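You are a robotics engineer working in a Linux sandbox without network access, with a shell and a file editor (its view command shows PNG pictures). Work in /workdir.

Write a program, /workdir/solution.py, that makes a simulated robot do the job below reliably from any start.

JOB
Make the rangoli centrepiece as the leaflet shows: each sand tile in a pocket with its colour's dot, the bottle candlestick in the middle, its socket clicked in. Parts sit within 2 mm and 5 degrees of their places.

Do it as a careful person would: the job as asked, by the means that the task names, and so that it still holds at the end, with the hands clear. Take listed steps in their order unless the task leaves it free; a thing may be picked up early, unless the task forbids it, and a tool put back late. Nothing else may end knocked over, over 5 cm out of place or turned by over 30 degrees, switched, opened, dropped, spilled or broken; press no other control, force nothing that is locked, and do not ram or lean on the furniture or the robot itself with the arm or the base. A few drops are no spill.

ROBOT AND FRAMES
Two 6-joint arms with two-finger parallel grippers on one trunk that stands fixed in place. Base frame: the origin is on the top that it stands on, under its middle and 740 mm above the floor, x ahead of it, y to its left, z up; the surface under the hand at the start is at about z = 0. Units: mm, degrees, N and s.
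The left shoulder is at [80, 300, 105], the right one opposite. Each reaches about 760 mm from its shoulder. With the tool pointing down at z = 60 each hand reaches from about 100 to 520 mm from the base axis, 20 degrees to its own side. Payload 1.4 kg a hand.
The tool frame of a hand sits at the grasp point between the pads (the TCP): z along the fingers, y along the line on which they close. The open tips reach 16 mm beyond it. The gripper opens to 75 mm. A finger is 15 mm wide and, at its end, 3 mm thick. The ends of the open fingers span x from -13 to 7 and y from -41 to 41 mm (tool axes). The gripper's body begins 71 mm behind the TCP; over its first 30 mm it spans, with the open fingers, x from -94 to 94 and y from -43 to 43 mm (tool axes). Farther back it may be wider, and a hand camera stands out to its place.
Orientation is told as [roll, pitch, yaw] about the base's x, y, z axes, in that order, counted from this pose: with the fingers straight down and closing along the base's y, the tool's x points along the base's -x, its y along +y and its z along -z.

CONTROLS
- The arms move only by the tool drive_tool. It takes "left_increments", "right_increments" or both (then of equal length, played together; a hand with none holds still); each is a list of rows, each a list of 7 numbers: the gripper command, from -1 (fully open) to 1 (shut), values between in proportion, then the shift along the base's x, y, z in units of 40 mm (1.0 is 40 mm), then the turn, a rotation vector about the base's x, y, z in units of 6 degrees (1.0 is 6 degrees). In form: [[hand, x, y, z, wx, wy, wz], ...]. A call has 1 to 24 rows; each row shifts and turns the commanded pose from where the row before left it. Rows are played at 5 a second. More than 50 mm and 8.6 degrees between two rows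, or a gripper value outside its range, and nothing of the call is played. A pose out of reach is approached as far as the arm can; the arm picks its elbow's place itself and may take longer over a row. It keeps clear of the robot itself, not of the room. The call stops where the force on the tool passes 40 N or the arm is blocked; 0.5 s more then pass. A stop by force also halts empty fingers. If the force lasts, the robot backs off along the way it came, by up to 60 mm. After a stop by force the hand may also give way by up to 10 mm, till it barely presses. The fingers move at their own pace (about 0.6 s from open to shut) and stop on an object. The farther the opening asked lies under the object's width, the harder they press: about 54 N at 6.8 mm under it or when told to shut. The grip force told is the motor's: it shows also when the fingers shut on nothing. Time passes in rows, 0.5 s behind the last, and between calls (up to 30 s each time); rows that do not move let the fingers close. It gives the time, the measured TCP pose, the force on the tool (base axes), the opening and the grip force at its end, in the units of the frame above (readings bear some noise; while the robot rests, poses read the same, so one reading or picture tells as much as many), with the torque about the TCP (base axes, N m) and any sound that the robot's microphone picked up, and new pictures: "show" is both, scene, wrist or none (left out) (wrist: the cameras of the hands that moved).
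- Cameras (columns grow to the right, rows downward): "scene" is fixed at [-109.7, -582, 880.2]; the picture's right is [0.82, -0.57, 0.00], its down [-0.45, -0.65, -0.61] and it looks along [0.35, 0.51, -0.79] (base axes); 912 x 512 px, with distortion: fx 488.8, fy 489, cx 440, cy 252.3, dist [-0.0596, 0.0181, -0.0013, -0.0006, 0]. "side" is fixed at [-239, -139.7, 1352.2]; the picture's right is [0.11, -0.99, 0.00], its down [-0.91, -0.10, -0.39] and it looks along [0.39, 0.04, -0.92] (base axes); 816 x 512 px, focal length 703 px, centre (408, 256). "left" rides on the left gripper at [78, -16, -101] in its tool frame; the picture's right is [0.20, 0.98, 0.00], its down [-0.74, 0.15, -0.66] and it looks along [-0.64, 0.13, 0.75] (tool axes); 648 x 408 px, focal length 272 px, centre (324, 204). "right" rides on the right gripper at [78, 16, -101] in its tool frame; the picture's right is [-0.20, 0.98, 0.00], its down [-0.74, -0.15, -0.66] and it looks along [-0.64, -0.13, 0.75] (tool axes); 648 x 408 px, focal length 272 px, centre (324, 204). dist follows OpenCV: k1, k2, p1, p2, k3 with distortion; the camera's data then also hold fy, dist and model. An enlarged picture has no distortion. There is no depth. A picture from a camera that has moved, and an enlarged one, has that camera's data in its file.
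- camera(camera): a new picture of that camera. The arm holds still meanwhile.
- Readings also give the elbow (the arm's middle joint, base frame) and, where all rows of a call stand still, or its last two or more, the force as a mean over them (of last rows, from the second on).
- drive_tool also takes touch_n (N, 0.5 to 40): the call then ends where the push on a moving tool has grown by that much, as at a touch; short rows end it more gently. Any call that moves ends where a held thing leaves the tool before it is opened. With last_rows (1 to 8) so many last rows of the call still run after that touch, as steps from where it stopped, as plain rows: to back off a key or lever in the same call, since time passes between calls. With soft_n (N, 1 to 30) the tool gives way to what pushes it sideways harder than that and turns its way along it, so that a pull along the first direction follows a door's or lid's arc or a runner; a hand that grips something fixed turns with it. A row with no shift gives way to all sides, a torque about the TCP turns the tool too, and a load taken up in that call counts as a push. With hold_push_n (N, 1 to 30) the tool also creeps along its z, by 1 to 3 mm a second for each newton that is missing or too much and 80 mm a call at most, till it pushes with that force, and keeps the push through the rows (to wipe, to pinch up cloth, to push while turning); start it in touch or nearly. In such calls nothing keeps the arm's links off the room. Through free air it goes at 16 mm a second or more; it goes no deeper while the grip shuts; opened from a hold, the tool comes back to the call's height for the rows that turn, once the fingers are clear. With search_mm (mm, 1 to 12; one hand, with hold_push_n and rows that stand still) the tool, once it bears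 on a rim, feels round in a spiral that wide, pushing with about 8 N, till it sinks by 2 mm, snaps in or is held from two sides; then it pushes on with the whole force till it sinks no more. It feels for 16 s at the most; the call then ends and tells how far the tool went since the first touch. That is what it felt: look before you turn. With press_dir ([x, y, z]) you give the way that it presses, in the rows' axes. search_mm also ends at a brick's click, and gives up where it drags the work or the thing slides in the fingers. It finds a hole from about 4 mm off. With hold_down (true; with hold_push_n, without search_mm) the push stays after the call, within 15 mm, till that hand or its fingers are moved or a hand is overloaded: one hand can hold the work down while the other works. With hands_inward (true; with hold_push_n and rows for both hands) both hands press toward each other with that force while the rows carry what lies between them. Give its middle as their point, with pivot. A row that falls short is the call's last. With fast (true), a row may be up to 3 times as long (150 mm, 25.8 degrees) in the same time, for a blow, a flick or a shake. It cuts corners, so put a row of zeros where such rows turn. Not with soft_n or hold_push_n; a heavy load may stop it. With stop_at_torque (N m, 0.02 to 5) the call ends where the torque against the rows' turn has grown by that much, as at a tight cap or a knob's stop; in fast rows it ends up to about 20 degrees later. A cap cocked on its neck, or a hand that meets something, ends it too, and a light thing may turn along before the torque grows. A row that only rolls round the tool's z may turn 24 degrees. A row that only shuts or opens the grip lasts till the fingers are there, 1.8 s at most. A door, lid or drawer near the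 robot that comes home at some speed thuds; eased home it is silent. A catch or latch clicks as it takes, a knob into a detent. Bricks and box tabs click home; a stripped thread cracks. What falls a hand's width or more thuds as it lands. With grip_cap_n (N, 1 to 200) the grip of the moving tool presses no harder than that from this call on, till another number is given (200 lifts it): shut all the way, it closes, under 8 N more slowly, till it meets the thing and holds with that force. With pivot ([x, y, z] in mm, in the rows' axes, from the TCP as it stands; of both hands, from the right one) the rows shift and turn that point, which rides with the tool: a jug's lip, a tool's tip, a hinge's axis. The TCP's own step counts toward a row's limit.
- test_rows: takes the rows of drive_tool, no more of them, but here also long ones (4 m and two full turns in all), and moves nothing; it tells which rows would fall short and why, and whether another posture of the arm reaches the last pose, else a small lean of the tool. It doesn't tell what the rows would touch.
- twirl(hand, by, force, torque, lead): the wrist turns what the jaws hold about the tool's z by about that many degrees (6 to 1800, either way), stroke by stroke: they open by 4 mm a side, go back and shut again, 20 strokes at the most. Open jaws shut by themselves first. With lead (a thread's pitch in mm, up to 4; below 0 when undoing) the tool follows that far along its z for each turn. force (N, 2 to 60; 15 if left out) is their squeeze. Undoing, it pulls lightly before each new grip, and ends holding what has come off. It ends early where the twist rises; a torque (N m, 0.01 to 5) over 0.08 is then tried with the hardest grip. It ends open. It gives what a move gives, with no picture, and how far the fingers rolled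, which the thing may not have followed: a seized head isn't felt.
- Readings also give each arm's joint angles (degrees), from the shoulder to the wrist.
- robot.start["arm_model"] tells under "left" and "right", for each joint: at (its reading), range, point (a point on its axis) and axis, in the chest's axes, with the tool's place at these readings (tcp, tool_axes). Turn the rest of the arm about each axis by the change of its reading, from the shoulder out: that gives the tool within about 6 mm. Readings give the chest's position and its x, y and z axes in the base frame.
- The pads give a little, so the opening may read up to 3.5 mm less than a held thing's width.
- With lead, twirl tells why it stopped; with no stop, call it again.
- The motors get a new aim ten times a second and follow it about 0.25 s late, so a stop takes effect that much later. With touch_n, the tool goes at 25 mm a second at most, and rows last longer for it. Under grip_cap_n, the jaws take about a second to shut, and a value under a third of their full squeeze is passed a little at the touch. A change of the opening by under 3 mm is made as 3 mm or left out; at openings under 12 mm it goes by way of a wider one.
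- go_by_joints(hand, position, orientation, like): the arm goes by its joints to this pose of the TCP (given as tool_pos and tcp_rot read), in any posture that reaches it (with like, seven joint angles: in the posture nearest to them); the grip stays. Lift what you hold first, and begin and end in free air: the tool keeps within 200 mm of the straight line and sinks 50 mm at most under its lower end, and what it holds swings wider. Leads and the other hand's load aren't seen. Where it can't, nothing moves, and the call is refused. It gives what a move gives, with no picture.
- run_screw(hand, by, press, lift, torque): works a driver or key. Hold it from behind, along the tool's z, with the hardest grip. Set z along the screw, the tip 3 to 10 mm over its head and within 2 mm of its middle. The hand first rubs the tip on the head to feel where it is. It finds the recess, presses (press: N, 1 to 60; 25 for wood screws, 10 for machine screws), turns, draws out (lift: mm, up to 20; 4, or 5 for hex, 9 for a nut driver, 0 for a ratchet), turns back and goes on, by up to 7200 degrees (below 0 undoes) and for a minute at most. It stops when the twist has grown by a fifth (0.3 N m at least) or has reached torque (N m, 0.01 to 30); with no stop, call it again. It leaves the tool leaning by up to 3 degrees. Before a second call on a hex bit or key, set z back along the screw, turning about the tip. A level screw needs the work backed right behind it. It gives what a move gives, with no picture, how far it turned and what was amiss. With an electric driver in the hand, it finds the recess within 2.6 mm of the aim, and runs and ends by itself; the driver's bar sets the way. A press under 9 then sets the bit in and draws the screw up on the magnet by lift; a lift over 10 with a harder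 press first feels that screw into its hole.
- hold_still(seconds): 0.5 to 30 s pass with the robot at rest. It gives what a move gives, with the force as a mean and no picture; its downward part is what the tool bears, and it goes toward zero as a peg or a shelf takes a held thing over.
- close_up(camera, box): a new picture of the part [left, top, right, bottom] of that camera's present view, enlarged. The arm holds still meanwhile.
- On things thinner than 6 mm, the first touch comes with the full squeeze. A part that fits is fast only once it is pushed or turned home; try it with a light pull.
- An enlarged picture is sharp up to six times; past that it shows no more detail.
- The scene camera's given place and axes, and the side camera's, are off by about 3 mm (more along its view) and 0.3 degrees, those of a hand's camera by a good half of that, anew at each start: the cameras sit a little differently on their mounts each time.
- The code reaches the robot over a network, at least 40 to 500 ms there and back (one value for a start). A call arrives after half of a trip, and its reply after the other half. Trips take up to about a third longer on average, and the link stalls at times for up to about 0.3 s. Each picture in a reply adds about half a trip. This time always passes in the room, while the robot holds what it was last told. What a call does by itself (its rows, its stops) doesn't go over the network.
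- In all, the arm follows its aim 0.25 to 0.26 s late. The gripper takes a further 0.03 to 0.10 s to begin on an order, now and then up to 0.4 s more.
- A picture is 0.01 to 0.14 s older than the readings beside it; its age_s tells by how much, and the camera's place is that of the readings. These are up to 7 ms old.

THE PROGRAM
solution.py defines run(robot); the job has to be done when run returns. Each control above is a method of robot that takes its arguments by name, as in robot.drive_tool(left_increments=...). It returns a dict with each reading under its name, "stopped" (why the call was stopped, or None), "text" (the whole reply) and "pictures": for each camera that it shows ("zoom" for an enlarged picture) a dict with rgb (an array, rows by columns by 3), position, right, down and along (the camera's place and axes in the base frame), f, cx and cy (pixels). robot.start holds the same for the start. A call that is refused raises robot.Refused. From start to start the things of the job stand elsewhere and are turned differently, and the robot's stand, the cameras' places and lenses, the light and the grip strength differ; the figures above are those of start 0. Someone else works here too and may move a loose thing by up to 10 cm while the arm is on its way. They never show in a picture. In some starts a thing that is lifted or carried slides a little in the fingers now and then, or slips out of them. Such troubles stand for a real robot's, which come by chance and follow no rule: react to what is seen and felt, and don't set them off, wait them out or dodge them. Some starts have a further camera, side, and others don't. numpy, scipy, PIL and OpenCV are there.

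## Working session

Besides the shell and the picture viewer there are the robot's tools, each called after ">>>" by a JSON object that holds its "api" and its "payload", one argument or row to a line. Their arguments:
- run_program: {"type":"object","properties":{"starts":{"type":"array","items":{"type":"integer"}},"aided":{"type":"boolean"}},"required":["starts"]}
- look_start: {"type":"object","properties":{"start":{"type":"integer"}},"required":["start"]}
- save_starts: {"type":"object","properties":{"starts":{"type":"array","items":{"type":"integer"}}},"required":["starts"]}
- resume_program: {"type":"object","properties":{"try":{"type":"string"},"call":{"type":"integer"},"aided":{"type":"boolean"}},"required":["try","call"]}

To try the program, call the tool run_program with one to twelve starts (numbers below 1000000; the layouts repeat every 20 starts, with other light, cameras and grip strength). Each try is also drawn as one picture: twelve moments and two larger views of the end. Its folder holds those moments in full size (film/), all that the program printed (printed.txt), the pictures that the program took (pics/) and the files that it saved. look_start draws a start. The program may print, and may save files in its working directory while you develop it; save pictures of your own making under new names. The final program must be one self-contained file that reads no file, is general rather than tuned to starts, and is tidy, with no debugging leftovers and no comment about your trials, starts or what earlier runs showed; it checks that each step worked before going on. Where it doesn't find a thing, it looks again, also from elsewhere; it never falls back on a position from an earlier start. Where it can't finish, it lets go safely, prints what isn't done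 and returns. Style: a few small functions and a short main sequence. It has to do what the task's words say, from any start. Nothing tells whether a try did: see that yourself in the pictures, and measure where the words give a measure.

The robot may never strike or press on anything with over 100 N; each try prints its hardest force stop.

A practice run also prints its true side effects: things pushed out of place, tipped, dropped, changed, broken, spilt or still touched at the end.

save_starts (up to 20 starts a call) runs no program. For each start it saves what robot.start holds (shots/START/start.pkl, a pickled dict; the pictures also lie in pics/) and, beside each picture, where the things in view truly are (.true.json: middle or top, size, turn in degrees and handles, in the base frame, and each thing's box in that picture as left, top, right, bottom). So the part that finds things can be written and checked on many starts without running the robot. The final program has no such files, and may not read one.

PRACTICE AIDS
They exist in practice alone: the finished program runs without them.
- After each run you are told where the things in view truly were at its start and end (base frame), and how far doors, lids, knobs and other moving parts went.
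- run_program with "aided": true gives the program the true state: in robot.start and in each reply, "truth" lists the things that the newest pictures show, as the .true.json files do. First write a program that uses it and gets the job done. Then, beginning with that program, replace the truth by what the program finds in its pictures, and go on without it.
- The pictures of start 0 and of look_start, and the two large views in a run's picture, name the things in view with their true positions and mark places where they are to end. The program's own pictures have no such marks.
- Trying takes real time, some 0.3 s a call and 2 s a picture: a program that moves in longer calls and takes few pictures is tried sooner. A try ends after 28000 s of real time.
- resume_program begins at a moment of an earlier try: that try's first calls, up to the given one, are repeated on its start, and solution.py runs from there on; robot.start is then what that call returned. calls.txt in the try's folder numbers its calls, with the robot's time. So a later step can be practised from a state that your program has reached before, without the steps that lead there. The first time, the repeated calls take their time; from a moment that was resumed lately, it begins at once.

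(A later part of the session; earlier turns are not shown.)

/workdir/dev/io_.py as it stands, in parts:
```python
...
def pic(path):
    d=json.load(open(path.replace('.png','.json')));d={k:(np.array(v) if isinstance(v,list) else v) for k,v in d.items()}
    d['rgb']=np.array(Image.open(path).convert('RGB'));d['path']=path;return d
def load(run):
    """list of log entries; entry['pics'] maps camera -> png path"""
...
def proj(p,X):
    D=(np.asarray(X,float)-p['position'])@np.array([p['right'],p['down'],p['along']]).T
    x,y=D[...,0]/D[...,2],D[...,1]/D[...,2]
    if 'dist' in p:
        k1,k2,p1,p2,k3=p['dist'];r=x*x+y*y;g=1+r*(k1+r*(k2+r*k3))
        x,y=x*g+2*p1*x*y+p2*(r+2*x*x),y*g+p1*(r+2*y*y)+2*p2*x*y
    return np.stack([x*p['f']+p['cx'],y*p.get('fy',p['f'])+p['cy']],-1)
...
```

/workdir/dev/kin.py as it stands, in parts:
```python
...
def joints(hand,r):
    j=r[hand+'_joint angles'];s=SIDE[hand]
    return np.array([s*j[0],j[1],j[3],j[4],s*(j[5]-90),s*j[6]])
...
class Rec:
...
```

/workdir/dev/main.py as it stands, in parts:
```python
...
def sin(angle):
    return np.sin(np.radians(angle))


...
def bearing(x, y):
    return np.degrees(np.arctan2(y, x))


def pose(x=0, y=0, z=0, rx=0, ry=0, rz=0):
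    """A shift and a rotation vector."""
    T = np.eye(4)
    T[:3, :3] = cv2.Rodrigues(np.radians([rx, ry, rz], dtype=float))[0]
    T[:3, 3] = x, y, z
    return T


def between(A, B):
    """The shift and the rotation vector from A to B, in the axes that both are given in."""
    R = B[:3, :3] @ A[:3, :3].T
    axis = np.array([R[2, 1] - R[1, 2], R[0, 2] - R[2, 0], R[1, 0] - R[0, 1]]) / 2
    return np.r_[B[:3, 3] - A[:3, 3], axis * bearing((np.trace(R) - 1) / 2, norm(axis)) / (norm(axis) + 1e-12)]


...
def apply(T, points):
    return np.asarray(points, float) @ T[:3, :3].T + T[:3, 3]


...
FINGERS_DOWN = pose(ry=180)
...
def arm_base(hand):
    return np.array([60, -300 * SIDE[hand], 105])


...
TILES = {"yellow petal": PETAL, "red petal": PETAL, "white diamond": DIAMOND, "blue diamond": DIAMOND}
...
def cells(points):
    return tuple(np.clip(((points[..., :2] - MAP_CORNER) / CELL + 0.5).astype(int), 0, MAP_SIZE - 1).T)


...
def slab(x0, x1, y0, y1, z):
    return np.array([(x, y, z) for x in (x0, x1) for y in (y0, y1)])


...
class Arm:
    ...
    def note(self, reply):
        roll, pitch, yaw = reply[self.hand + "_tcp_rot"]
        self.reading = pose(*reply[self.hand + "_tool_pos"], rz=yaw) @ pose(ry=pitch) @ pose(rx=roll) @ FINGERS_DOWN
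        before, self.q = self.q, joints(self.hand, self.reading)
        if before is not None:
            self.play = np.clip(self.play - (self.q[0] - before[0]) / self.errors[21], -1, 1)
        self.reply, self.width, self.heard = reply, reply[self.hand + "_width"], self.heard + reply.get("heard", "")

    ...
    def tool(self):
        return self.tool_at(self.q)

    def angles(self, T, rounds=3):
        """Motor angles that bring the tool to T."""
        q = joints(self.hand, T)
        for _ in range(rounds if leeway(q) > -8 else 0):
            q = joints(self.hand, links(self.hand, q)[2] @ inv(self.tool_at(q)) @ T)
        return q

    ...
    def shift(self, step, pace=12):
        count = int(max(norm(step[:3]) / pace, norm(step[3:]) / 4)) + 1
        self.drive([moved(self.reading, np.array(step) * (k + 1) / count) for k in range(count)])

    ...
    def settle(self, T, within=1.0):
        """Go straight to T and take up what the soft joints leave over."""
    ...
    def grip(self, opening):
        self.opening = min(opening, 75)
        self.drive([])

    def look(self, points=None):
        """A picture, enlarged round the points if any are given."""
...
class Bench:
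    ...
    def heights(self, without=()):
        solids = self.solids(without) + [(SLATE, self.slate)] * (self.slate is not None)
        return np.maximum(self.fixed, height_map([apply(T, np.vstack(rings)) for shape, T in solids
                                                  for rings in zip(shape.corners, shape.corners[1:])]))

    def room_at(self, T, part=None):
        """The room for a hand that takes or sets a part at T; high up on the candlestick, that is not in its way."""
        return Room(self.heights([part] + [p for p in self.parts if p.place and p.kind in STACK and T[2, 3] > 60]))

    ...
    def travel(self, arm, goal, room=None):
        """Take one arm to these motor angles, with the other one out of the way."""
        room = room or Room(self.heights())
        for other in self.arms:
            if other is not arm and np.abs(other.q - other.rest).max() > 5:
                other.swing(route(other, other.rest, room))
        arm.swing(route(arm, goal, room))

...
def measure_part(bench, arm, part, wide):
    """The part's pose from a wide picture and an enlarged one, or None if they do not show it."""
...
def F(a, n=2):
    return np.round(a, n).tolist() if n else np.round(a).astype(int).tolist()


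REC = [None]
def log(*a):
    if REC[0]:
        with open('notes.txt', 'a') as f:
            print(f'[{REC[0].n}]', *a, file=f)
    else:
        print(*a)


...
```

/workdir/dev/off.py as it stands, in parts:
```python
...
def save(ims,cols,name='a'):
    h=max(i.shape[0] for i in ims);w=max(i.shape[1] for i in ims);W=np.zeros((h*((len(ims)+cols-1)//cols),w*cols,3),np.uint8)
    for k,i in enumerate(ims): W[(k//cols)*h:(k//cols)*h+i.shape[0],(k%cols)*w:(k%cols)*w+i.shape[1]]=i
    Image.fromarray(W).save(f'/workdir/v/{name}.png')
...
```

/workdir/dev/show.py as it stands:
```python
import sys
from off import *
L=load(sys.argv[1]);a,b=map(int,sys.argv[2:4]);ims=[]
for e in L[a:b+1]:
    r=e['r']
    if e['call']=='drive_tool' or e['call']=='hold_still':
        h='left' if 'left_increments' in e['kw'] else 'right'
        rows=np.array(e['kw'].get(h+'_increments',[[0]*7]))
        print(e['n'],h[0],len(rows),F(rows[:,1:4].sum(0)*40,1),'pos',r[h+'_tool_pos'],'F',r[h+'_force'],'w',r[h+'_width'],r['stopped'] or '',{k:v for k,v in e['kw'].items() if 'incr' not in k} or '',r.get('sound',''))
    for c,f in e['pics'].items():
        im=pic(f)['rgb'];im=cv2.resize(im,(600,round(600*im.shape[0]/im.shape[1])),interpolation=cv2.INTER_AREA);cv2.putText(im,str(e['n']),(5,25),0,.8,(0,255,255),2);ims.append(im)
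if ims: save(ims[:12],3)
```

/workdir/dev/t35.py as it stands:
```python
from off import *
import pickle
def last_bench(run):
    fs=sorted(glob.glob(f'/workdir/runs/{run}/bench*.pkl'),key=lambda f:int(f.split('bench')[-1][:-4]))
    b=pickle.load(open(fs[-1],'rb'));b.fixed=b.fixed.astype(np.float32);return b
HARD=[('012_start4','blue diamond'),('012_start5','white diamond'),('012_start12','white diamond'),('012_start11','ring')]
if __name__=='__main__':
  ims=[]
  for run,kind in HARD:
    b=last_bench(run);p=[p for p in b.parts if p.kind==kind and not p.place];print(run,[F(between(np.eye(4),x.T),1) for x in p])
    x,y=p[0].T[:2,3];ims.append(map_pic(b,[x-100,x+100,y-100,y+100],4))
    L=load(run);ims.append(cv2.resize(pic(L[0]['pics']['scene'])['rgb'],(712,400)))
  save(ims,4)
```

```bash
cd /workdir/dev; cat > ../solution.py <<'E'
import os,sys,traceback,time,json,pickle
os.environ['OMP_NUM_THREADS']=os.environ['OPENBLAS_NUM_THREADS']='1'
sys.path.insert(0,'/workdir/dev')
import main
from kin import Rec
def run(robot):
    fresh=robot.start['time_s']<.1
    main.REC[0]=robot=Rec(robot)
    try:
        if fresh: main.run(robot)
        else:
            import resume;resume.go(robot)
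    except Exception:
        main.log(traceback.format_exc());print('CRASH',traceback.format_exc()[-200:])
    main.log('cpu',time.process_time())
E
cat > res0.py <<'E'
from main import *
import main,pickle
from io_ import load,pic
def restore(robot,run,call):
    L=load(run);robot.start={**L[0]['r'],'pictures':{k:pic(v) for k,v in L[0]['pics'].items()}}
    b=pickle.load(open(f'/workdir/runs/{run}/bench{call}.pkl','rb'));b.fixed=b.fixed.astype(np.float32)
    r=robot.hold_still(seconds=.5)
    for a in b.arms: a.robot=robot;a.note(r)
    return b
E
cat > resume.py <<'E'
from res0 import *
def go(robot):
    b=restore(robot,'012_start0',92);arm=b.arms[0]
    tiles=sorted([p for p in b.parts if p.kind in TILES and p.T[0,3]<380],key=lambda p:p.kind.split()[1])
    for k,part in enumerate(tiles[:7]):
        press=(5,8,12)[k%3]
        room=b.room_at(part.T,part);P=part.T[:3,3];yaw=bearing(*(P-arm_base('left'))[:2]);pitch=(0,15)[k%2]
        tip=lambda T:pose(*T[:2,3],T[2,3]+18+6*abs(sin(pitch)),rz=yaw)@pose(ry=-pitch)@FINGERS_DOWN@pose(-1,0,-16)
        arm.opening=40;b.travel(arm,arm.angles(pose(z=25)@tip(part.T)))
        T=measure_part(b,arm,part,arm.look());arm.grip(0)
        H=b.heights([part]);d=min([1,-1],key=lambda s:H[cells(apply(T,slab(-20,20,s*12,s*42,0)))].max())*T[:3,1]
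        arm.settle(pose(z=4)@tip(T),.8);arm.shift([0,0,-4-press,0,0,0],3);log(part.kind,F(P,0),'press',press,pitch,F(between(tip(T),arm.tool)),arm.reply['left_force'])
        arm.shift(np.r_[d[:2]*25,0,0,0,0],3);log('dragged',F(d*25,0),F(between(tip(T),arm.tool)),arm.reply['left_force']);arm.look()
        arm.shift([0,0,press+25,0,0,0],6);arm.grip(40);part.T=pose(*(arm.tool[:3,3]-tip(T)[:3,3])*[1,1,0])@T
        U=measure_part(b,arm,part,arm.look());log('result',U is not None and F(between(T,U)))
        if U is not None: part.T=U
E
python -c "import off"; head -3 ../runs/012_start0/calls.txt; sed -n 92,94p ../runs/012_start0/calls.txt | cut -c1-150
```

```text
1 5.3 s drive_tool
2 10.7 s drive_tool
3 15.2 s drive_tool
92 247.8 s close_up
93 266.2 s drive_tool
94 270.6 s drive_tool
```

>>> {"api": "resume_program", "payload": {
  "try": "012_start0",
  "call": 92
}}

```text
start 0: the program ran to its end; ended at 284 s after 24 calls; force stops 0; side effects: none; picture: runs/013_start0/film.png
truly, at the start (base frame, mm): rangoli slate middle [241.0, -96.0, 10.0], turned 93.0 degrees; red petal tile middle [257.0, 219.0, 15.0], turned -8.0 degrees; yellow petal tile middle [336.0, 154.0, 15.0], turned 28.0 degrees; red petal tile middle [441.0, 219.0, 15.0], turned 9.0 degrees; yellow petal tile middle [288.0, 96.0, 15.0], turned -10.0 degrees; red petal tile middle [320.0, 281.0, 15.0], turned -29.0 degrees; yellow petal tile middle [441.0, 103.0, 15.0], turned -8.0 degrees; blue diamond tile middle [362.0, 92.0, 15.0], turned 179.0 degrees; white diamond tile middle [189.0, 199.0, 9.0], turned 113.0 degrees; blue diamond tile middle [441.0, 161.0, 15.0], turned 6.0 degrees; white diamond tile middle [257.0, 161.0, 15.0], turned 3.0 degrees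; blue diamond tile middle [179.0, 269.0, 9.0], turned -105.0 degrees; white diamond tile middle [419.0, 271.0, 15.0], turned -8.0 degrees; striped stubby bottle middle [344.0, -362.0, 81.0], turned -106.0 degrees; orange neck ring middle [471.0, -424.0, 6.0], turned -1.0 degrees; drip dish middle [224.0, -480.0, 12.0], turned 138.0 degrees
truly, at the end (base frame, mm): rangoli slate middle [241.0, -96.0, 10.0], turned 93.0 degrees; red petal tile middle [257.0, 219.0, 15.0], turned -8.0 degrees; yellow petal tile middle [336.0, 154.0, 15.0], turned 28.0 degrees; red petal tile middle [441.0, 219.0, 15.0], turned 9.0 degrees; yellow petal tile middle [288.0, 96.0, 15.0], turned -11.0 degrees; red petal tile middle [320.0, 281.0, 15.0], turned -29.0 degrees; yellow petal tile middle [441.0, 103.0, 15.0], turned -8.0 degrees; blue diamond tile middle [362.0, 92.0, 15.0], turned 179.0 degrees; white diamond tile middle [189.0, 199.0, 9.0], turned 113.0 degrees; blue diamond tile middle [441.0, 161.0, 15.0], turned 6.0 degrees; white diamond tile middle [256.0, 168.0, 15.0], turned 4.0 degrees; blue diamond tile middle [179.0, 269.0, 9.0], turned -105.0 degrees; white diamond tile middle [419.0, 271.0, 15.0], turned -8.0 degrees; striped stubby bottle middle [344.0, -362.0, 81.0], turned -106.0 degrees; orange neck ring middle [471.0, -424.0, 6.0], turned -1.0 degrees; drip dish middle [224.0, -480.0, 12.0], turned 138.0 degrees
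CRASH ~~~~~~^^^^^^^^^^^^^^^^^^^^^
  File "/workdir/dev/main.py", line 717, in settle
    raise Trouble(f"the {self.hand} arm does not get to its place")
main.Trouble: the left arm does not get to its place
```

```bash
cd /workdir/dev; head -20 ../runs/013_start0/notes.txt | cut -c1-200; python show.py 013_start0 1 24 | cut -c1-150
```

```text
[5]  at [0.61, 0.84, 0.19, -0.16, -0.47, 1.22] 0.96
[9] white diamond [251, 162, 6] press 5 0 [-0.07, -0.12, -1.63, -0.17, -0.1, -0.44] [3.9, -2.5, 12.3]
[10] dragged [-2, 25, 0] [-1.86, 7.38, -1.42, -5.09, -0.1, 0.82] [1.5, -5.8, 16.1]
[14]  at [5.18, 3.53, 0.25, -0.14, 0.14, 0.08] 0.28
[14] result False
[17]  at [-0.12, -0.2, 0.14, -0.36, -0.19, -1.48] 0.97
[24] Traceback (most recent call last):
  File "solution.py", line 12, in run
    import resume;resume.go(robot)
                  ~~~~~~~~~^^^^^^^
  File "/workdir/dev/resume.py", line 12, in go
    arm.settle(pose(z=4)@tip(T),.8);arm.shift([0,0,-4-press,0,0,0],3);log(part.kind,F(P,0),'press',press,pitch,F(between(tip(T),arm.tool)),arm.reply['left_force'])
    ~~~~~~~~~~^^^^^^^^^^^^^^^^^^^^^
  File "/workdir/dev/main.py", line 717, in settle
    raise Trouble(f"the {self.hand} arm does not get to its place")
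main.Trouble: the left arm does not get to its place

[24] cpu 1.906453663
1 r 1 [0, 0, 0] pos [267.3, -135.9, 142.3] F [0.8, -0.7, 0.3] w 75.1  {'seconds': 0.5} 
2 r 18 [-131.9, -239.5, 76.3] pos [136.0, -375.5, 218.5] F [-1.3, -0.6, 1.5] w 75.1   
3 l 21 [123.7, -220.6, -153.2] pos [259.3, 154.4, 65.9] F [-0.9, -0.6, 0.4] w 40.0   
6 l 2 [0.0, 0.0, 0.0] pos [259.3, 154.3, 65.9] F [-0.2, -0.7, 1.0] w 0.0   
7 l 4 [-0.7, 1.8, -20.4] pos [258.3, 155.7, 46.5] F [0.4, 0.1, 0.1] w 0.0   
8 l 3 [0.3, 0.4, -0.7] pos [259.0, 156.3, 45.1] F [-0.4, -1.4, 0.5] w 0.0   
9 l 6 [0.0, 0.0, -9.0] pos [259.0, 156.7, 39.9] F [3.9, -2.5, 12.3] w 0.0   
10 l 11 [-1.7, 24.9, 0.0] pos [257.5, 164.6, 40.0] F [1.5, -5.8, 16.1] w 0.0   
12 l 8 [0.0, 0.0, 30.0] pos [256.4, 180.9, 66.3] F [0.2, -0.7, -0.8] w 0.0   
13 l 2 [0.0, 0.0, 0.0] pos [256.7, 181.4, 66.8] F [2.4, -0.7, 0.8] w 40.0   
15 l 8 [-68.0, 14.2, -2.9] pos [200.8, 193.2, 67.7] F [1.7, -2.0, 1.5] w 40.0   
18 l 2 [0.0, 0.0, 0.0] pos [201.2, 193.0, 67.6] F [-0.2, 1.4, -1.1] w 0.0   
19 l 5 [-13.2, 1.9, -24.6] pos [201.2, 193.0, 67.6] F [-0.9, 0.2, -1.5] w 0.0   
20 l 5 [-13.2, 1.9, -24.6] pos [201.2, 193.0, 67.7] F [-0.9, 0.3, -0.3] w 0.0   
21 l 5 [-13.2, 1.9, -24.7] pos [201.2, 193.0, 67.7] F [-1.3, 0.1, 0.2] w 0.0   
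22 l 5 [-13.2, 1.9, -24.7] pos [201.2, 193.0, 67.7] F [-1.7, 1.3, -1.1] w 0.0   
23 l 5 [-13.2, 1.9, -24.7] pos [201.3, 193.0, 67.7] F [-1.3, 0.8, 0.1] w 0.0   
24 l 5 [-13.2, 2.0, -24.7] pos [201.3, 192.9, 67.7] F [0.4, -0.4, -0.8] w 0.0   
```

```bash
cd /workdir/dev; python - <<'E'
from off import *
L=load('013_start0')
for n in (15,19): print(L[n]['r']['text'][:900]);print({k:v for k,v in L[n]['r'].items() if k not in('text',) and 'right' not in k})
L=load('012_start11')
for n in range(462,468): print(n,L[n]['r']['text'][:260].replace('\n',' '),L[n]['r'].get('left_joint angles'))
E
grep -h -o '"text": "[^.]*\.' ../runs/012_*/log.jsonl | sed 's/[0-9]\+/N/g' | cut -c1-200 | sort | uniq -c | sort -rn | head -20
```

```text
time_s: 275.6
left_tool_pos: [200.8, 193.2, 67.7]
left_tcp_rot: [1.2, -13.6, -42.0]
left_force: [1.7, -2.0, 1.5]
left_torque: [0.0, 0.03, 0.03]
left_width: 40.0
left_grip_force: 0.1
left_joint angles: [38.3, -23.9, 0.0, 135.6, 54.6, 90.3, -3.5]
left_elbow: [-8.0, 354.0, 346.0]
left hand out of reach, approached as far as the arm can: row 3 (row 3: the arm would meet the robot's body; short by 14.0 mm and 3.0 degrees)
right_tool_pos: [135.9, -375.4, 218.3]
right_tcp_rot: [-0.2, -39.8, -45.2]
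right_force: [0.1, -0.8, 1.1]
right_torque: [0.01, -0.01, 0.02]
right_width: 75.1
right_grip_force: 0.0
right_joint angles: [-43.1, -54.8, 0.0, 115.0, 80.0, 91.5, 1.7]
right_elbow: [-83.2, -165.8, 257.1]
left joints allow a turn about the tool's z of: [120.0, -130.0]
chest position: [-0.1, -0.1, 105.0]
chest axes: [[1.0, 0.0, 0.0], [0.0, 1.0, 0.0], [0.0, 0.0, 1.0]]
{'stopped': None, 'time_s': 275.6, 'left_tool_pos': [200.8, 193.2, 67.7], 'left_tcp_rot': [1.2, -13.6, -42.0], 'left_force': [1.7, -2.0, 1.5], 'left_torque': [0.0, 0.03, 0.03], 'left_width': 40.0, 'left_grip_force': 0.1, 'left_joint angles': [38.3, -23.9, 0.0, 135.6, 54.6, 90.3, -3.5], 'left_elbow': [-8.0, 354.0, 346.0], 'left hand out of reach, approached as far as the arm can': "row 3 (row 3: the arm would meet the robot's body; short by 14.0 mm and 3.0 degrees)", "left joints allow a turn about the tool's z of": [120.0, -130.0], 'chest position': [-0.1, -0.1, 105.0], 'chest axes': [[1.0, 0.0, 0.0], [0.0, 1.0, 0.0], [0.0, 0.0, 1.0]], 'cams': []}
time_s: 279.3
left_tool_pos: [201.2, 193.0, 67.6]
left_tcp_rot: [1.2, -13.5, -41.9]
left_force: [-0.9, 0.2, -1.5]
left_torque: [0.03, -0.02, 0.01]
left_width: 0.0
left_grip_force: 42.1
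left_joint angles: [38.3, -23.7, 0.0, 135.5, 54.6, 90.3, -3.5]
left_elbow: [-7.2, 353.0, 347.0]
left hand out of reach, approached as far as the arm can: row 1 (row 1: the arm would meet the robot's body; short by 10.0 mm and 1.0 degrees)
right_tool_pos: [135.9, -375.4, 218.3]
right_tcp_rot: [-0.2, -39.8, -45.2]
right_force: [1.3, 0.1, -0.5]
right_torque: [-0.01, -0.03, -0.04]
right_width: 75.1
right_grip_force: 0.0
right_joint angles: [-43.1, -54.8, 0.0, 115.0, 80.0, 91.5, 1.7]
right_elbow: [-83.2, -165.8, 257.1]
left joints allow a turn about the tool's z of: [120.0, -130.0]
chest position: [-0.1, -0.1, 105.0]
chest axes: [[1.0, 0.0, 0.0], [0.0, 1.0, 0.0], [0.0, 0.0, 1.0]]
{'stopped': None, 'time_s': 279.3, 'left_tool_pos': [201.2, 193.0, 67.6], 'left_tcp_rot': [1.2, -13.5, -41.9], 'left_force': [-0.9, 0.2, -1.5], 'left_torque': [0.03, -0.02, 0.01], 'left_width': 0.0, 'left_grip_force': 42.1, 'left_joint angles': [38.3, -23.7, 0.0, 135.5, 54.6, 90.3, -3.5], 'left_elbow': [-7.2, 353.0, 347.0], 'left hand out of reach, approached as far as the arm can': "row 1 (row 1: the arm would meet the robot's body; short by 10.0 mm and 1.0 degrees)", "left joints allow a turn about the tool's z of": [120.0, -130.0], 'chest position': [-0.1, -0.1, 105.0], 'chest axes': [[1.0, 0.0, 0.0], [0.0, 1.0, 0.0], [0.0, 0.0, 1.0]], 'cams': []}
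462 time_s: 986.4 left_tool_pos: [111.2, 161.9, 129.5] left_tcp_rot: [4.8, -26.9, -83.6] left_force: [0.6, 0.9, -0.5] left_torque: [0.0, -0.05, -0.02] left_width: 19.2 left_grip_force: 60.1 left_joint angles: [72.2, -45.0, 0.0, 132.4, 65.4, 89.6, -10.2] left_elbow [72.2, -45.0, 0.0, 132.4, 65.4, 89.6, -10.2]
463 time_s: 987.6 left_tool_pos: [111.2, 161.9, 129.5] left_tcp_rot: [4.8, -26.9, -83.6] left_force: [0.4, 0.1, -0.4] left_torque: [-0.05, -0.02, -0.03] left_width: 19.2 left_grip_force: 60.3 left_joint angles: [72.2, -45.0, 0.0, 132.4, 65.4, 89.6, -10.2] left_elb [72.2, -45.0, 0.0, 132.4, 65.4, 89.6, -10.2]
464 time_s: 988.8 left_tool_pos: [111.2, 161.9, 129.5] left_tcp_rot: [4.8, -26.9, -83.6] left_force: [0.7, 1.3, -0.6] left_torque: [0.0, -0.01, 0.0] left_width: 19.2 left_grip_force: 59.6 left_joint angles: [72.2, -45.0, 0.0, 132.4, 65.4, 89.6, -10.2] left_elbow:  [72.2, -45.0, 0.0, 132.4, 65.4, 89.6, -10.2]
465 time_s: 990.0 left_tool_pos: [111.2, 161.9, 129.5] left_tcp_rot: [4.8, -26.9, -83.6] left_force: [0.5, 0.7, -0.3] left_torque: [-0.02, 0.01, -0.03] left_width: 19.2 left_grip_force: 60.0 left_joint angles: [72.2, -45.0, 0.0, 132.4, 65.4, 89.6, -10.2] left_elbo [72.2, -45.0, 0.0, 132.4, 65.4, 89.6, -10.2]
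466 time_s: 991.1 left_tool_pos: [111.2, 161.9, 129.5] left_tcp_rot: [4.8, -26.9, -83.6] left_force: [0.6, -0.1, -0.5] left_torque: [-0.02, -0.02, -0.01] left_width: 19.2 left_grip_force: 59.7 left_joint angles: [72.2, -45.0, 0.0, 132.3, 65.4, 89.6, -10.2] left_el [72.2, -45.0, 0.0, 132.3, 65.4, 89.6, -10.2]
467 time_s: 992.3 left_tool_pos: [111.2, 161.9, 129.6] left_tcp_rot: [4.8, -26.9, -83.6] left_force: [0.6, -0.1, -0.3] left_torque: [-0.05, 0.03, 0.01] left_width: 19.2 left_grip_force: 60.2 left_joint angles: [72.2, -45.0, 0.0, 132.3, 65.4, 89.6, -10.2] left_elbo [72.2, -45.0, 0.0, 132.3, 65.4, 89.6, -10.2]
   5484 "text": "time_s: N.
    976 "text": "N.
```

```bash
cd /workdir/dev; python - <<'E'
from off import *
import kin,collections
keys=collections.Counter()
for run in sorted(os.listdir('../runs')):
    if run<'009': continue
    L=[json.loads(l) for l in open(f'../runs/{run}/log.jsonl')];last=-9
    for e in L:
        for k,v in e['r'].items():
            keys[k.replace('left','H').replace('right','H')]+=1
            if 'out of reach' in k:
                h=k.split()[0]
                if e['n']-last>1: print(run,e['n'],h,F(kin.joints(h,e['r']),0),F(e['r'][h+'_tool_pos'],0),v[:150])
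                last=e['n']
print(keys)
E
```

```text
009_start7 53 left [-90, 28, 51, 73, -39, 70] [196, -141, 279] row 7 (row 7: the arm would meet the other arm; short by 17.0 mm and 2.0 degrees)
011_start4 290 left [-70, -43, 80, 82, 4, -63] [58, 154, 400] row 7 (row 7: the arm can't take that pose from this posture; short by 22.0 mm and 6.0 degrees)
011_start4 559 left [-53, -49, 92, 82, 14, -34] [73, 174, 337] row 9 (row 9: the arm can't take that pose from this posture; short by 15.0 mm and 5.0 degrees)
011_start4 632 left [-47, -44, 83, 85, 22, -42] [66, 161, 375] row 7 (row 7: joint 4 at its end (1 is at the shoulder); short by 19.0 mm and 5.0 degrees)
011_start4 714 left [-50, -45, 84, 84, 19, -44] [65, 164, 373] row 7 (row 7: joint 4 at its end (1 is at the shoulder); short by 14.0 mm and 3.0 degrees)
011_start4 786 left [-24, -57, 104, 86, 25, 8] [100, 212, 272] row 17 (row 17: joint 4 at its end (1 is at the shoulder); short by 23.0 mm and 7.0 degrees)
011_start4 788 left [-32, -47, 105, 88, 23, 67] [151, 209, 256] row 9 (row 9: joint 4 at its end (1 is at the shoulder); short by 4.0 mm and 4.0 degrees)
012_start0 389 left [-70, 35, 79, 88, 2, -14] [144, 21, 71] row 3 (row 3: joint 4 at its end (1 is at the shoulder); short by 16.0 mm and 7.0 degrees)
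012_start0 391 left [-70, 37, 80, 88, 3, -13] [142, 24, 58] row 2 (row 2: joint 4 at its end (1 is at the shoulder); short by 9.0 mm and 4.0 degrees)
012_start1 50 left [-96, 20, 71, 80, -36, 93] [155, -99, 232] row 13 (row 13: the arm would meet the other arm; short by 8.0 mm and 1.0 degrees)
012_start10 663 left [-20, -53, 98, 83, 18, -17] [127, 208, 304] row 11 (row 11: joint 4 at its end (1 is at the shoulder); short by 8.0 mm and 3.0 degrees)
012_start10 685 right [18, -53, 98, 81, -12, 23] [145, -218, 308] row 10 (row 10: joint 4 at its end (1 is at the shoulder); short by 15.0 mm and 6.0 degrees)
012_start11 453 left [-72, -45, 132, 65, 0, 10] [112, 162, 129] row 9 (row 9: the arm would meet the robot's body; short by 4.0 mm and 6.0 degrees)
012_start11 456 left [-72, -45, 132, 65, 0, 10] [112, 162, 129] row 1 (row 1: the arm would meet the robot's body; short by 3.0 mm and 4.0 degrees)
012_start13 366 left [-32, 58, 36, 84, 0, -46] [442, 21, 50] row 3 (row 3: joint 4 at its end (1 is at the shoulder); short by 8.0 mm and 0.0 degrees)
013_start0 15 left [-38, -24, 136, 55, 0, 4] [201, 193, 68] row 3 (row 3: the arm would meet the robot's body; short by 14.0 mm and 3.0 degrees)
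013_start0 19 left [-38, -24, 136, 55, 0, 4] [201, 193, 68] row 1 (row 1: the arm would meet the robot's body; short by 10.0 mm and 1.0 degrees)
Counter({'H_tool_pos': 14256, 'H_tcp_rot': 14256, 'H_force': 14256, 'H_torque': 14256, 'H_width': 14256, 'H_grip_force': 14256, 'H_joint angles': 14256, 'H_elbow': 14256, 'H_mean force': 10592, 'stopped': 10135, 'text': 10135, 'cams': 10135, 'time_s': 7128, 'chest position': 7128, 'chest axes': 7128, "H joints allow a turn about the tool's z of": 7101, 'taken': 1748, 'stops so far': 688, 'hardest press of base, trunk or arm so far': 104, 'H hand out of reach, approached as far as the arm can': 41, '5.00 times; it has an f, cx and cy of its own': 36, 'arm_model': 26, '1.65 times; it has an f, cx and cy of its own': 15, '1.66 times; it has an f, cx and cy of its own': 12, '3.46 times; it has an f, cx and cy of its own': 12, '4.33 times; it has an f, cx and cy of its own': 12, 'heard': 12, '1.69 times; it has an f, cx and cy of its own': 11, '3.47 times; it has an f, cx and cy of its own': 11, '1.67 times; it has an f, cx and cy of its own': 11, '4.35 times; it has an f, cx and cy of its own': 11, '1.57 times; it has an f, cx and cy of its own': 10, '1.68 times; it has an f, cx and cy of its own': 10, '1.74 times; it has an f, cx and cy of its own': 10, '1.70 times; it has an f, cx and cy of its own': 10, '1.75 times; it has an f, cx and cy of its own': 10, '4.31 times; it has an f, cx and cy of its own': 10, '2.01 times; it has an f, cx and cy of its own': 9, '1.61 times; it has an f, cx and cy of its own': 9, '1.96 times; it has an f, cx and cy of its own': 9, '1.30 times; it has an f, cx and cy of its own': 9, '4.01 times; it has an f, cx and cy of its own': 9, '1.82 times; it has an f, cx and cy of its own': 9, '1.64 times; it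 has an f, cx and cy of its own': 9, '1.77 times; it has an f, cx and cy of its own': 9, '4.46 times; it has an f, cx and cy of its own': 9, '4.25 times; it has an f, cx and cy of its own': 9, '1.76 times; it has an f, cx and cy of its own': 9, '4.51 times; it has an f, cx and cy of its own': 8, '4.27 times; it has an f, cx and cy of its own': 8, '1.63 times; it has an f, cx and cy of its own': 8, '4.42 times; it has an f, cx and cy of its own': 8, '4.52 times; it has an f, cx and cy of its own': 8, '1.81 times; it has an f, cx and cy of its own': 8, '3.29 times; it has an f, cx and cy of its own': 8, '1.58 times; it has an f, cx and cy of its own': 7, '1.42 times; it has an f, cx and cy of its own': 7, '3.37 times; it has an f, cx and cy of its own': 7, '3.21 times; it has an f, cx and cy of its own': 7, '3.51 times; it has an f, cx and cy of its own': 7, '4.43 times; it has an f, cx and cy of its own': 7, '4.02 times; it has an f, cx and cy of its own': 7, '1.37 times; it has an f, cx and cy of its own': 7, '1.32 times; it has an f, cx and cy of its own': 7, '3.34 times; it has an f, cx and cy of its own': 7, '3.87 times; it has an f, cx and cy of its own': 7, '4.23 times; it has an f, cx and cy of its own': 7, '4.13 times; it has an f, cx and cy of its own': 7, '4.21 times; it has an f, cx and cy of its own': 7, '3.13 times; it has an f, cx and cy of its own': 7, '4.26 times; it has an f, cx and cy of its own': 7, '1.53 times; it has an f, cx and cy of its own': 6, '1.60 times; it has an f, cx and cy of its own': 6, '1.47 times; it has an f, cx and cy of its own': 6, '2.02 times; it has an f, cx and cy of its own': 6, '4.24 times; it has an f, cx and cy of its own': 6, '2.15 times; it has an f, cx and cy of its own': 6, '4.18 times; it has an f, cx and cy of its own':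 6, '1.71 times; it has an f, cx and cy of its own': 6, '1.36 times; it has an f, cx and cy of its own': 6, '1.34 times; it has an f, cx and cy of its own': 6, '4.19 times; it has an f, cx and cy of its own': 6, '4.30 times; it has an f, cx and cy of its own': 6, '1.38 times; it has an f, cx and cy of its own': 6, '2.04 times; it has an f, cx and cy of its own': 6, '1.40 times; it has an f, cx and cy of its own': 6, '4.36 times; it has an f, cx and cy of its own': 6, '3.97 times; it has an f, cx and cy of its own': 6, '3.49 times; it has an f, cx and cy of its own': 6, '4.61 times; it has an f, cx and cy of its own': 6, '4.28 times; it has an f, cx and cy of its own': 6, '3.81 times; it has an f, cx and cy of its own': 6, '3.35 times; it has an f, cx and cy of its own': 6, '4.39 times; it has an f, cx and cy of its own': 6, '2.70 times; it has an f, cx and cy of its own': 6, '3.50 times; it has an f, cx and cy of its own': 6, '3.80 times; it has an f, cx and cy of its own': 6, '1.55 times; it has an f, cx and cy of its own': 5, '1.99 times; it has an f, cx and cy of its own': 5, '3.45 times; it has an f, cx and cy of its own': 5, '3.40 times; it has an f, cx and cy of its own': 5, '3.95 times; it has an f, cx and cy of its own': 5, '4.49 times; it has an f, cx and cy of its own': 5, '2.00 times; it has an f, cx and cy of its own': 5, '4.16 times; it has an f, cx and cy of its own': 5, '4.40 times; it has an f, cx and cy of its own': 5, '1.97 times; it has an f, cx and cy of its own': 5, '1.73 times; it has an f, cx and cy of its own': 5, '1.51 times; it has an f, cx and cy of its own': 5, '1.50 times; it has an f, cx and cy of its own': 5, '4.32 times; it has an f, cx and cy of its own': 5, '1.80 times; it has an f, cx and cy of its own': 5, '1.43 times; it has an f, cx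 and cy of its own': 5, '1.59 times; it has an f, cx and cy of its own': 5, '4.22 times; it has an f, cx and cy of its own': 5, '3.92 times; it has an f, cx and cy of its own': 5, '1.45 times; it has an f, cx and cy of its own': 5, '3.52 times; it has an f, cx and cy of its own': 5, '4.59 times; it has an f, cx and cy of its own': 5, '1.94 times; it has an f, cx and cy of its own': 5, '3.38 times; it has an f, cx and cy of its own': 5, '3.25 times; it has an f, cx and cy of its own': 5, '3.36 times; it has an f, cx and cy of its own': 5, '3.57 times; it has an f, cx and cy of its own': 5, '3.88 times; it has an f, cx and cy of its own': 5, '3.55 times; it has an f, cx and cy of its own': 5, '3.93 times; it has an f, cx and cy of its own': 5, '3.15 times; it has an f, cx and cy of its own': 5, '3.32 times; it has an f, cx and cy of its own': 5, '4.37 times; it has an f, cx and cy of its own': 5, '3.54 times; it has an f, cx and cy of its own': 5, '3.41 times; it has an f, cx and cy of its own': 5, '3.59 times; it has an f, cx and cy of its own': 5, '2.31 times; it has an f, cx and cy of its own': 4, '1.54 times; it has an f, cx and cy of its own': 4, '1.56 times; it has an f, cx and cy of its own': 4, '3.44 times; it has an f, cx and cy of its own': 4, '3.71 times; it has an f, cx and cy of its own': 4, '3.39 times; it has an f, cx and cy of its own': 4, '3.19 times; it has an f, cx and cy of its own': 4, '4.12 times; it has an f, cx and cy of its own': 4, '4.10 times; it has an f, cx and cy of its own': 4, '4.44 times; it has an f, cx and cy of its own': 4, '4.15 times; it has an f, cx and cy of its own': 4, '3.85 times; it has an f, cx and cy of its own': 4, '2.08 times; it has an f, cx and cy of its own': 4, '3.84 times; it has an f, cx and cy of its own': 4, 'stopped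 in row 5 (H hand)': 4, '1.72 times; it has an f, cx and cy of its own': 4, '1.78 times; it has an f, cx and cy of its own': 4, '3.06 times; it has an f, cx and cy of its own': 4, '4.56 times; it has an f, cx and cy of its own': 4, '1.91 times; it has an f, cx and cy of its own': 4, '4.06 times; it has an f, cx and cy of its own': 4, '1.52 times; it has an f, cx and cy of its own': 4, '3.48 times; it has an f, cx and cy of its own': 4, '3.56 times; it has an f, cx and cy of its own': 4, '2.97 times; it has an f, cx and cy of its own': 4, '3.23 times; it has an f, cx and cy of its own': 4, '4.63 times; it has an f, cx and cy of its own': 4, '2.68 times; it has an f, cx and cy of its own': 4, '2.71 times; it has an f, cx and cy of its own': 4, '4.48 times; it has an f, cx and cy of its own': 4, '4.54 times; it has an f, cx and cy of its own': 4, '4.53 times; it has an f, cx and cy of its own': 4, '1.86 times; it has an f, cx and cy of its own': 4, '4.07 times; it has an f, cx and cy of its own': 4, '4.57 times; it has an f, cx and cy of its own': 4, '2.12 times; it has an f, cx and cy of its own': 3, '2.10 times; it has an f, cx and cy of its own': 3, '2.05 times; it has an f, cx and cy of its own': 3, '1.93 times; it has an f, cx and cy of its own': 3, '1.49 times; it has an f, cx and cy of its own': 3, '1.48 times; it has an f, cx and cy of its own': 3, '2.33 times; it has an f, cx and cy of its own': 3, '1.89 times; it has an f, cx and cy of its own': 3, '1.46 times; it has an f, cx and cy of its own': 3, '1.41 times; it has an f, cx and cy of its own': 3, '4.08 times; it has an f, cx and cy of its own': 3, '4.34 times; it has an f, cx and cy of its own': 3, '1.29 times; it has an f, cx and cy of its own': 3, '4.09 times; it has an f, cx and cy of its own': 3, '1.31 times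; it has an f, cx and cy of its own': 3, '4.04 times; it has an f, cx and cy of its own': 3, '4.58 times; it has an f, cx and cy of its own': 3, '4.68 times; it has an f, cx and cy of its own': 3, '4.20 times; it has an f, cx and cy of its own': 3, 'stopped in row 3 (H hand)': 3, '1.85 times; it has an f, cx and cy of its own': 3, '4.45 times; it has an f, cx and cy of its own': 3, '1.62 times; it has an f, cx and cy of its own': 3, '1.44 times; it has an f, cx and cy of its own': 3, '3.20 times; it has an f, cx and cy of its own': 3, '3.65 times; it has an f, cx and cy of its own': 3, '4.38 times; it has an f, cx and cy of its own': 3, '3.79 times; it has an f, cx and cy of its own': 3, '4.80 times; it has an f, cx and cy of its own': 3, '4.55 times; it has an f, cx and cy of its own': 3, '4.86 times; it has an f, cx and cy of its own': 3, '3.18 times; it has an f, cx and cy of its own': 3, '3.30 times; it has an f, cx and cy of its own': 3, '3.77 times; it has an f, cx and cy of its own': 3, '4.41 times; it has an f, cx and cy of its own': 3, '3.98 times; it has an f, cx and cy of its own': 3, '4.87 times; it has an f, cx and cy of its own': 3, '4.47 times; it has an f, cx and cy of its own': 3, '2.73 times; it has an f, cx and cy of its own': 3, '3.24 times; it has an f, cx and cy of its own': 3, '3.26 times; it has an f, cx and cy of its own': 3, '4.92 times; it has an f, cx and cy of its own': 3, '3.16 times; it has an f, cx and cy of its own': 3, '3.43 times; it has an f, cx and cy of its own': 3, '3.31 times; it has an f, cx and cy of its own': 3, '4.14 times; it has an f, cx and cy of its own': 3, '3.94 times; it has an f, cx and cy of its own': 3, '4.00 times; it has an f, cx and cy of its own': 3, '3.12 times; it has an f, cx and cy of its own': 3, '3.17 times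; it has an f, cx and cy of its own': 3, '2.03 times; it has an f, cx and cy of its own': 2, '2.11 times; it has an f, cx and cy of its own': 2, '2.22 times; it has an f, cx and cy of its own': 2, '1.98 times; it has an f, cx and cy of its own': 2, '1.27 times; it has an f, cx and cy of its own': 2, '3.07 times; it has an f, cx and cy of its own': 2, '3.09 times; it has an f, cx and cy of its own': 2, '4.64 times; it has an f, cx and cy of its own': 2, '4.05 times; it has an f, cx and cy of its own': 2, '4.17 times; it has an f, cx and cy of its own': 2, '3.86 times; it has an f, cx and cy of its own': 2, '3.99 times; it has an f, cx and cy of its own': 2, '2.06 times; it has an f, cx and cy of its own': 2, '2.28 times; it has an f, cx and cy of its own': 2, '1.83 times; it has an f, cx and cy of its own': 2, 'stopped in row 4 (H hand)': 2, 'the H forearm leant on something, up to 45 N': 2, '1.39 times; it has an f, cx and cy of its own': 2, '1.14 times; it has an f, cx and cy of its own': 2, '3.66 times; it has an f, cx and cy of its own': 2, '3.11 times; it has an f, cx and cy of its own': 2, '4.62 times; it has an f, cx and cy of its own': 2, '4.66 times; it has an f, cx and cy of its own': 2, 'stopped in row 2 (H hand)': 2, '4.65 times; it has an f, cx and cy of its own': 2, '4.67 times; it has an f, cx and cy of its own': 2, '4.96 times; it has an f, cx and cy of its own': 2, '4.73 times; it has an f, cx and cy of its own': 2, '2.18 times; it has an f, cx and cy of its own': 2, '2.40 times; it has an f, cx and cy of its own': 2, '3.60 times; it has an f, cx and cy of its own': 2, '1.33 times; it has an f, cx and cy of its own': 2, '3.14 times; it has an f, cx and cy of its own': 2, '4.11 times; it has an f, cx and cy of its own': 2, '3.96 times; it has an f, cx and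 cy of its own': 2, '3.82 times; it has an f, cx and cy of its own': 2, '2.16 times; it has an f, cx and cy of its own': 2, '2.24 times; it has an f, cx and cy of its own': 2, '2.79 times; it has an f, cx and cy of its own': 2, '2.75 times; it has an f, cx and cy of its own': 2, '1.87 times; it has an f, cx and cy of its own': 2, '3.22 times; it has an f, cx and cy of its own': 2, '3.67 times; it has an f, cx and cy of its own': 2, '3.63 times; it has an f, cx and cy of its own': 2, '4.03 times; it has an f, cx and cy of its own': 2, '4.89 times; it has an f, cx and cy of its own': 2, '1.92 times; it has an f, cx and cy of its own': 2, '2.26 times; it has an f, cx and cy of its own': 2, '2.72 times; it has an f, cx and cy of its own': 2, '2.69 times; it has an f, cx and cy of its own': 2, '3.42 times; it has an f, cx and cy of its own': 2, 'stopped in row 1 (H hand)': 2, '4.29 times; it has an f, cx and cy of its own': 2, '2.38 times; it has an f, cx and cy of its own': 2, '4.70 times; it has an f, cx and cy of its own': 2, '1.88 times; it has an f, cx and cy of its own': 2, '4.50 times; it has an f, cx and cy of its own': 2, '3.61 times; it has an f, cx and cy of its own': 2, '3.83 times; it has an f, cx and cy of its own': 2, '2.74 times; it has an f, cx and cy of its own': 2, '2.35 times; it has an f, cx and cy of its own': 1, '2.45 times; it has an f, cx and cy of its own': 1, '2.49 times; it has an f, cx and cy of its own': 1, '2.62 times; it has an f, cx and cy of its own': 1, '2.48 times; it has an f, cx and cy of its own': 1, '2.25 times; it has an f, cx and cy of its own': 1, '2.61 times; it has an f, cx and cy of its own': 1, 'the H forearm leant on something, up to 37 N': 1, '2.64 times; it has an f, cx and cy of its own': 1, '3.78 times; it has an f, cx and cy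 of its own': 1, '1.28 times; it has an f, cx and cy of its own': 1, '2.19 times; it has an f, cx and cy of its own': 1, '2.14 times; it has an f, cx and cy of its own': 1, 'the H forearm leant on something, up to 34 N': 1, 'the H forearm leant on something, up to 39 N': 1, '1.18 times; it has an f, cx and cy of its own': 1, '1.24 times; it has an f, cx and cy of its own': 1, 'the H forearm leant on something, up to 19 N': 1, 'stopped in row 16 (H hand)': 1, 'stopped in row 9 (H hand)': 1, 'the H forearm leant on something, up to 36 N': 1, 'the H forearm leant on something, up to 10 N': 1, 'stopped in row 7 (H hand)': 1, 'the H forearm leant on something, up to 16 N': 1, '1.11 times; it has an f, cx and cy of its own': 1, '3.72 times; it has an f, cx and cy of its own': 1, '1.90 times; it has an f, cx and cy of its own': 1, '1.35 times; it has an f, cx and cy of its own': 1, '2.21 times; it has an f, cx and cy of its own': 1, '3.73 times; it has an f, cx and cy of its own': 1, 'stopped in row 8 (H hand)': 1, 'stopped in row 23 (H hand)': 1, '2.88 times; it has an f, cx and cy of its own': 1, '2.78 times; it has an f, cx and cy of its own': 1, '2.91 times; it has an f, cx and cy of its own': 1, '3.28 times; it has an f, cx and cy of its own': 1, '4.84 times; it has an f, cx and cy of its own': 1, '2.37 times; it has an f, cx and cy of its own': 1, '3.33 times; it has an f, cx and cy of its own': 1, '3.00 times; it has an f, cx and cy of its own': 1, '3.27 times; it has an f, cx and cy of its own': 1, '2.66 times; it has an f, cx and cy of its own': 1, '1.25 times; it has an f, cx and cy of its own': 1, '3.58 times; it has an f, cx and cy of its own': 1, '4.91 times; it has an f, cx and cy of its own': 1, '3.90 times; it has an f, cx and cy of its own': 1, '4.71 times; it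 has an f, cx and cy of its own': 1, '4.93 times; it has an f, cx and cy of its own': 1, '4.81 times; it has an f, cx and cy of its own': 1, '4.82 times; it has an f, cx and cy of its own': 1, '2.86 times; it has an f, cx and cy of its own': 1, '2.41 times; it has an f, cx and cy of its own': 1, '1.20 times; it has an f, cx and cy of its own': 1, '2.98 times; it has an f, cx and cy of its own': 1, '3.69 times; it has an f, cx and cy of its own': 1, '3.68 times; it has an f, cx and cy of its own': 1, '4.60 times; it has an f, cx and cy of its own': 1, '2.46 times; it has an f, cx and cy of its own': 1, '2.30 times; it has an f, cx and cy of its own': 1, '1.84 times; it has an f, cx and cy of its own': 1, '1.23 times; it has an f, cx and cy of its own': 1, '3.64 times; it has an f, cx and cy of its own': 1, '3.62 times; it has an f, cx and cy of its own': 1, '3.74 times; it has an f, cx and cy of its own': 1, '4.69 times; it has an f, cx and cy of its own': 1, '1.95 times; it has an f, cx and cy of its own': 1, '1.17 times; it has an f, cx and cy of its own': 1, '1.15 times; it has an f, cx and cy of its own': 1, '2.96 times; it has an f, cx and cy of its own': 1, '3.89 times; it has an f, cx and cy of its own': 1, '2.36 times; it has an f, cx and cy of its own': 1, '1.79 times; it has an f, cx and cy of its own': 1, '1.13 times; it has an f, cx and cy of its own': 1, '3.91 times; it has an f, cx and cy of its own': 1, '2.60 times; it has an f, cx and cy of its own': 1, 'the H forearm leant on something, up to 22 N': 1, 'the H wrist leant on something, up to 19 N': 1, '3.02 times; it has an f, cx and cy of its own': 1, '4.85 times; it has an f, cx and cy of its own': 1, '4.79 times; it has an f, cx and cy of its own': 1, '4.75 times; it has an f, cx and cy of its own': 1,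 '4.74 times; it has an f, cx and cy of its own': 1, '2.07 times; it has an f, cx and cy of its own': 1, '2.29 times; it has an f, cx and cy of its own': 1, '2.32 times; it has an f, cx and cy of its own': 1})
```

```bash
cd /workdir/dev; cat > lean.py <<'E'
from off import *
import kin,sys
for run in sorted(os.listdir('../runs')):
    if not run.startswith(tuple(sys.argv[1:])): continue
    L=[json.loads(l) for l in open(f'../runs/{run}/log.jsonl')];last=-9
    for e in L:
        for k,v in e['r'].items():
            if 'leant' in k or 'out of reach' in k and e['n']-last>1 and 'meet' in v:
                print(run,e['n'],k[:50],'|',str(v)[:70],'| L',F(kin.joints('left',e['r']),0),'R',F(kin.joints('right',e['r']),0));last=e['n']
E
python lean.py 00 01 | cut -c1-230
```

```text
Traceback (most recent call last):
  File "/workdir/dev/lean.py", line 5, in <module>
    L=[json.loads(l) for l in open(f'../runs/{run}/log.jsonl')];last=-9
                              ~~~~^^^^^^^^^^^^^^^^^^^^^^^^^^^^
FileNotFoundError: [Errno 2] No such file or directory: '../runs/002_start0/log.jsonl'
```

```bash
cd /workdir/dev; python lean.py 009 01 | cut -c1-200; grep -h -o 'hardest press[^"]\{0,120\}' ../runs/012_*/log.jsonl | cut -c1-110 | sort | uniq -c | head -8
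```

```text
009_start7 53 left hand out of reach, approached as far as the a | row 7 (row 7: the arm would meet the other arm; short by 17.0 mm and 2 | L [-90, 28, 51, 73, -39, 70] R [-46, -54, 115, 80, -1, -1]
009_start7 53 the left forearm leant on something, up to 37 N |  | L [-90, 28, 51, 73, -39, 70] R [-46, -54, 115, 80, -1, -1]
011_start17 64 the right forearm leant on something, up to 34 N |  | L [43, -54, 115, 80, -1, -1] R [94, 25, 56, 84, 34, -74]
011_start17 66 the right forearm leant on something, up to 39 N |  | L [44, -54, 115, 80, 0, 0] R [6, -25, 93, 82, 12, -27]
011_start4 547 the right forearm leant on something, up to 19 N |  | L [46, -55, 115, 80, 1, 1] R [-61, 27, 76, 71, -10, 67]
011_start4 674 the right forearm leant on something, up to 36 N |  | L [41, -55, 115, 80, -2, -3] R [-53, 39, 47, 80, -6, -79]
011_start4 675 the right forearm leant on something, up to 10 N |  | L [41, -55, 115, 80, -2, -3] R [-62, -51, 153, 58, -28, 77]
011_start4 831 the right forearm leant on something, up to 45 N |  | L [46, -54, 115, 79, 1, 1] R [-48, 48, 41, 74, -10, -5]
011_start4 832 the right forearm leant on something, up to 45 N |  | L [45, -54, 115, 79, 1, 0] R [-48, 48, 41, 77, -9, 3]
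011_start4 833 the right forearm leant on something, up to 16 N |  | L [45, -54, 115, 79, 0, 0] R [-41, -55, 115, 80, 3, 4]
012_start1 50 left hand out of reach, approached as far as the a | row 13 (row 13: the arm would meet the other arm; short by 8.0 mm and  | L [-96, 20, 71, 80, -36, 93] R [-45, -55, 115, 80, 0, 0]
012_start11 453 left hand out of reach, approached as far as the a | row 9 (row 9: the arm would meet the robot's body; short by 4.0 mm and | L [-72, -45, 132, 65, 0, 10] R [-43, -55, 115, 80, 1, 1]
012_start11 456 left hand out of reach, approached as far as the a | row 1 (row 1: the arm would meet the robot's body; short by 3.0 mm and | L [-72, -45, 132, 65, 0, 10] R [-43, -55, 115, 80, 1, 1]
012_start11 458 left hand out of reach, approached as far as the a | row 1 (row 1: the arm would meet the robot's body; short by 3.0 mm and | L [-72, -45, 132, 65, 0, 10] R [-43, -55, 115, 80, 1, 1]
012_start11 460 left hand out of reach, approached as far as the a | row 1 (row 1: the arm would meet the robot's body; short by 3.0 mm and | L [-72, -45, 132, 65, 0, 10] R [-43, -55, 115, 80, 1, 1]
012_start11 462 left hand out of reach, approached as far as the a | row 1 (row 1: the arm would meet the robot's body; short by 3.0 mm and | L [-72, -45, 132, 65, 0, 10] R [-43, -55, 115, 80, 1, 1]
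012_start11 464 left hand out of reach, approached as far as the a | row 1 (row 1: the arm would meet the robot's body; short by 3.0 mm and | L [-72, -45, 132, 65, 0, 10] R [-43, -55, 115, 80, 1, 1]
012_start11 466 left hand out of reach, approached as far as the a | row 1 (row 1: the arm would meet the robot's body; short by 3.0 mm and | L [-72, -45, 132, 65, 0, 10] R [-43, -55, 115, 80, 1, 1]
012_start9 49 the left forearm leant on something, up to 22 N |  | L [-88, 28, 53, 82, -36, 101] R [-48, -56, 115, 80, -2, -3]
012_start9 51 the left wrist leant on something, up to 19 N |  | L [-60, 19, 61, 73, 0, -46] R [-49, -55, 115, 80, -2, -3]
013_start0 15 left hand out of reach, approached as far as the a | row 3 (row 3: the arm would meet the robot's body; short by 14.0 mm an | L [-38, -24, 136, 55, 0, 4] R [-43, -55, 115, 80, 2, 2]
013_start0 19 left hand out of reach, approached as far as the a | row 1 (row 1: the arm would meet the robot's body; short by 10.0 mm an | L [-38, -24, 136, 55, 0, 4] R [-43, -55, 115, 80, 2, 2]
013_start0 21 left hand out of reach, approached as far as the a | row 1 (row 1: the arm would meet the robot's body; short by 9.0 mm and | L [-38, -24, 136, 55, 0, 4] R [-43, -55, 115, 80, 2, 2]
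013_start0 23 left hand out of reach, approached as far as the a | row 1 (row 1: the arm would meet the robot's body; short by 9.0 mm and | L [-38, -24, 136, 55, 0, 4] R [-43, -55, 115, 80, 2, 2]
```

```bash
cd /workdir/dev; cat > t37.py <<'E'
from t35 import *
from io_ import proj
ims=[]
for s in (0,9,4,7,17,5):
    p=pic(f'/workdir/shots/{s}/pics/000_scene.png');im=p['rgb'].copy();print(s,F(p['position'],0))
    for x,col in((0,(0,255,255)),(100,(255,0,255))):
        for z in range(0,900,100):
            u=proj(p,[x,0,z]);cv2.circle(im,tuple(u.astype(int)),3,col,-1)
    ims.append(im)
save(ims,2)
for s in (0,1,2,4,5,6,7,9,10,11,12,13):
    b=last_bench(f'012_start{s}');P=MAP_POINTS[cv2.erode(b.green,np.ones((5,5)))>0];print(s,F(P.min(0)[:2],0),F(P.max(0)[:2],0),end=' | ')
E
python t37.py
```

```text
0 [-110, -582, 880]
9 [566, -606, 893]
4 [592, -551, 924]
7 [-174, 318, 857]
17 [-150, -412, 843]
5 [388, 1182, 1292]
0 [-66, -732] [740, 526] | 1 [-66, -750] [758, 580] | 2 [-60, -680] [752, 602] | 4 [-70, -730] [758, 574] | 5 [-68, -690] [740, 644] | 6 [-76, -700] [748, 600] | 7 [-58, -800] [758, 440] | 9 [-74, -726] [758, 602] | 10 [-74, -728] [758, 552] | 11 [-114, -730] [706, 536] | 12 [-112, -744] [694, 670] | 13 [-74, -690] [758, 638] | 
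```

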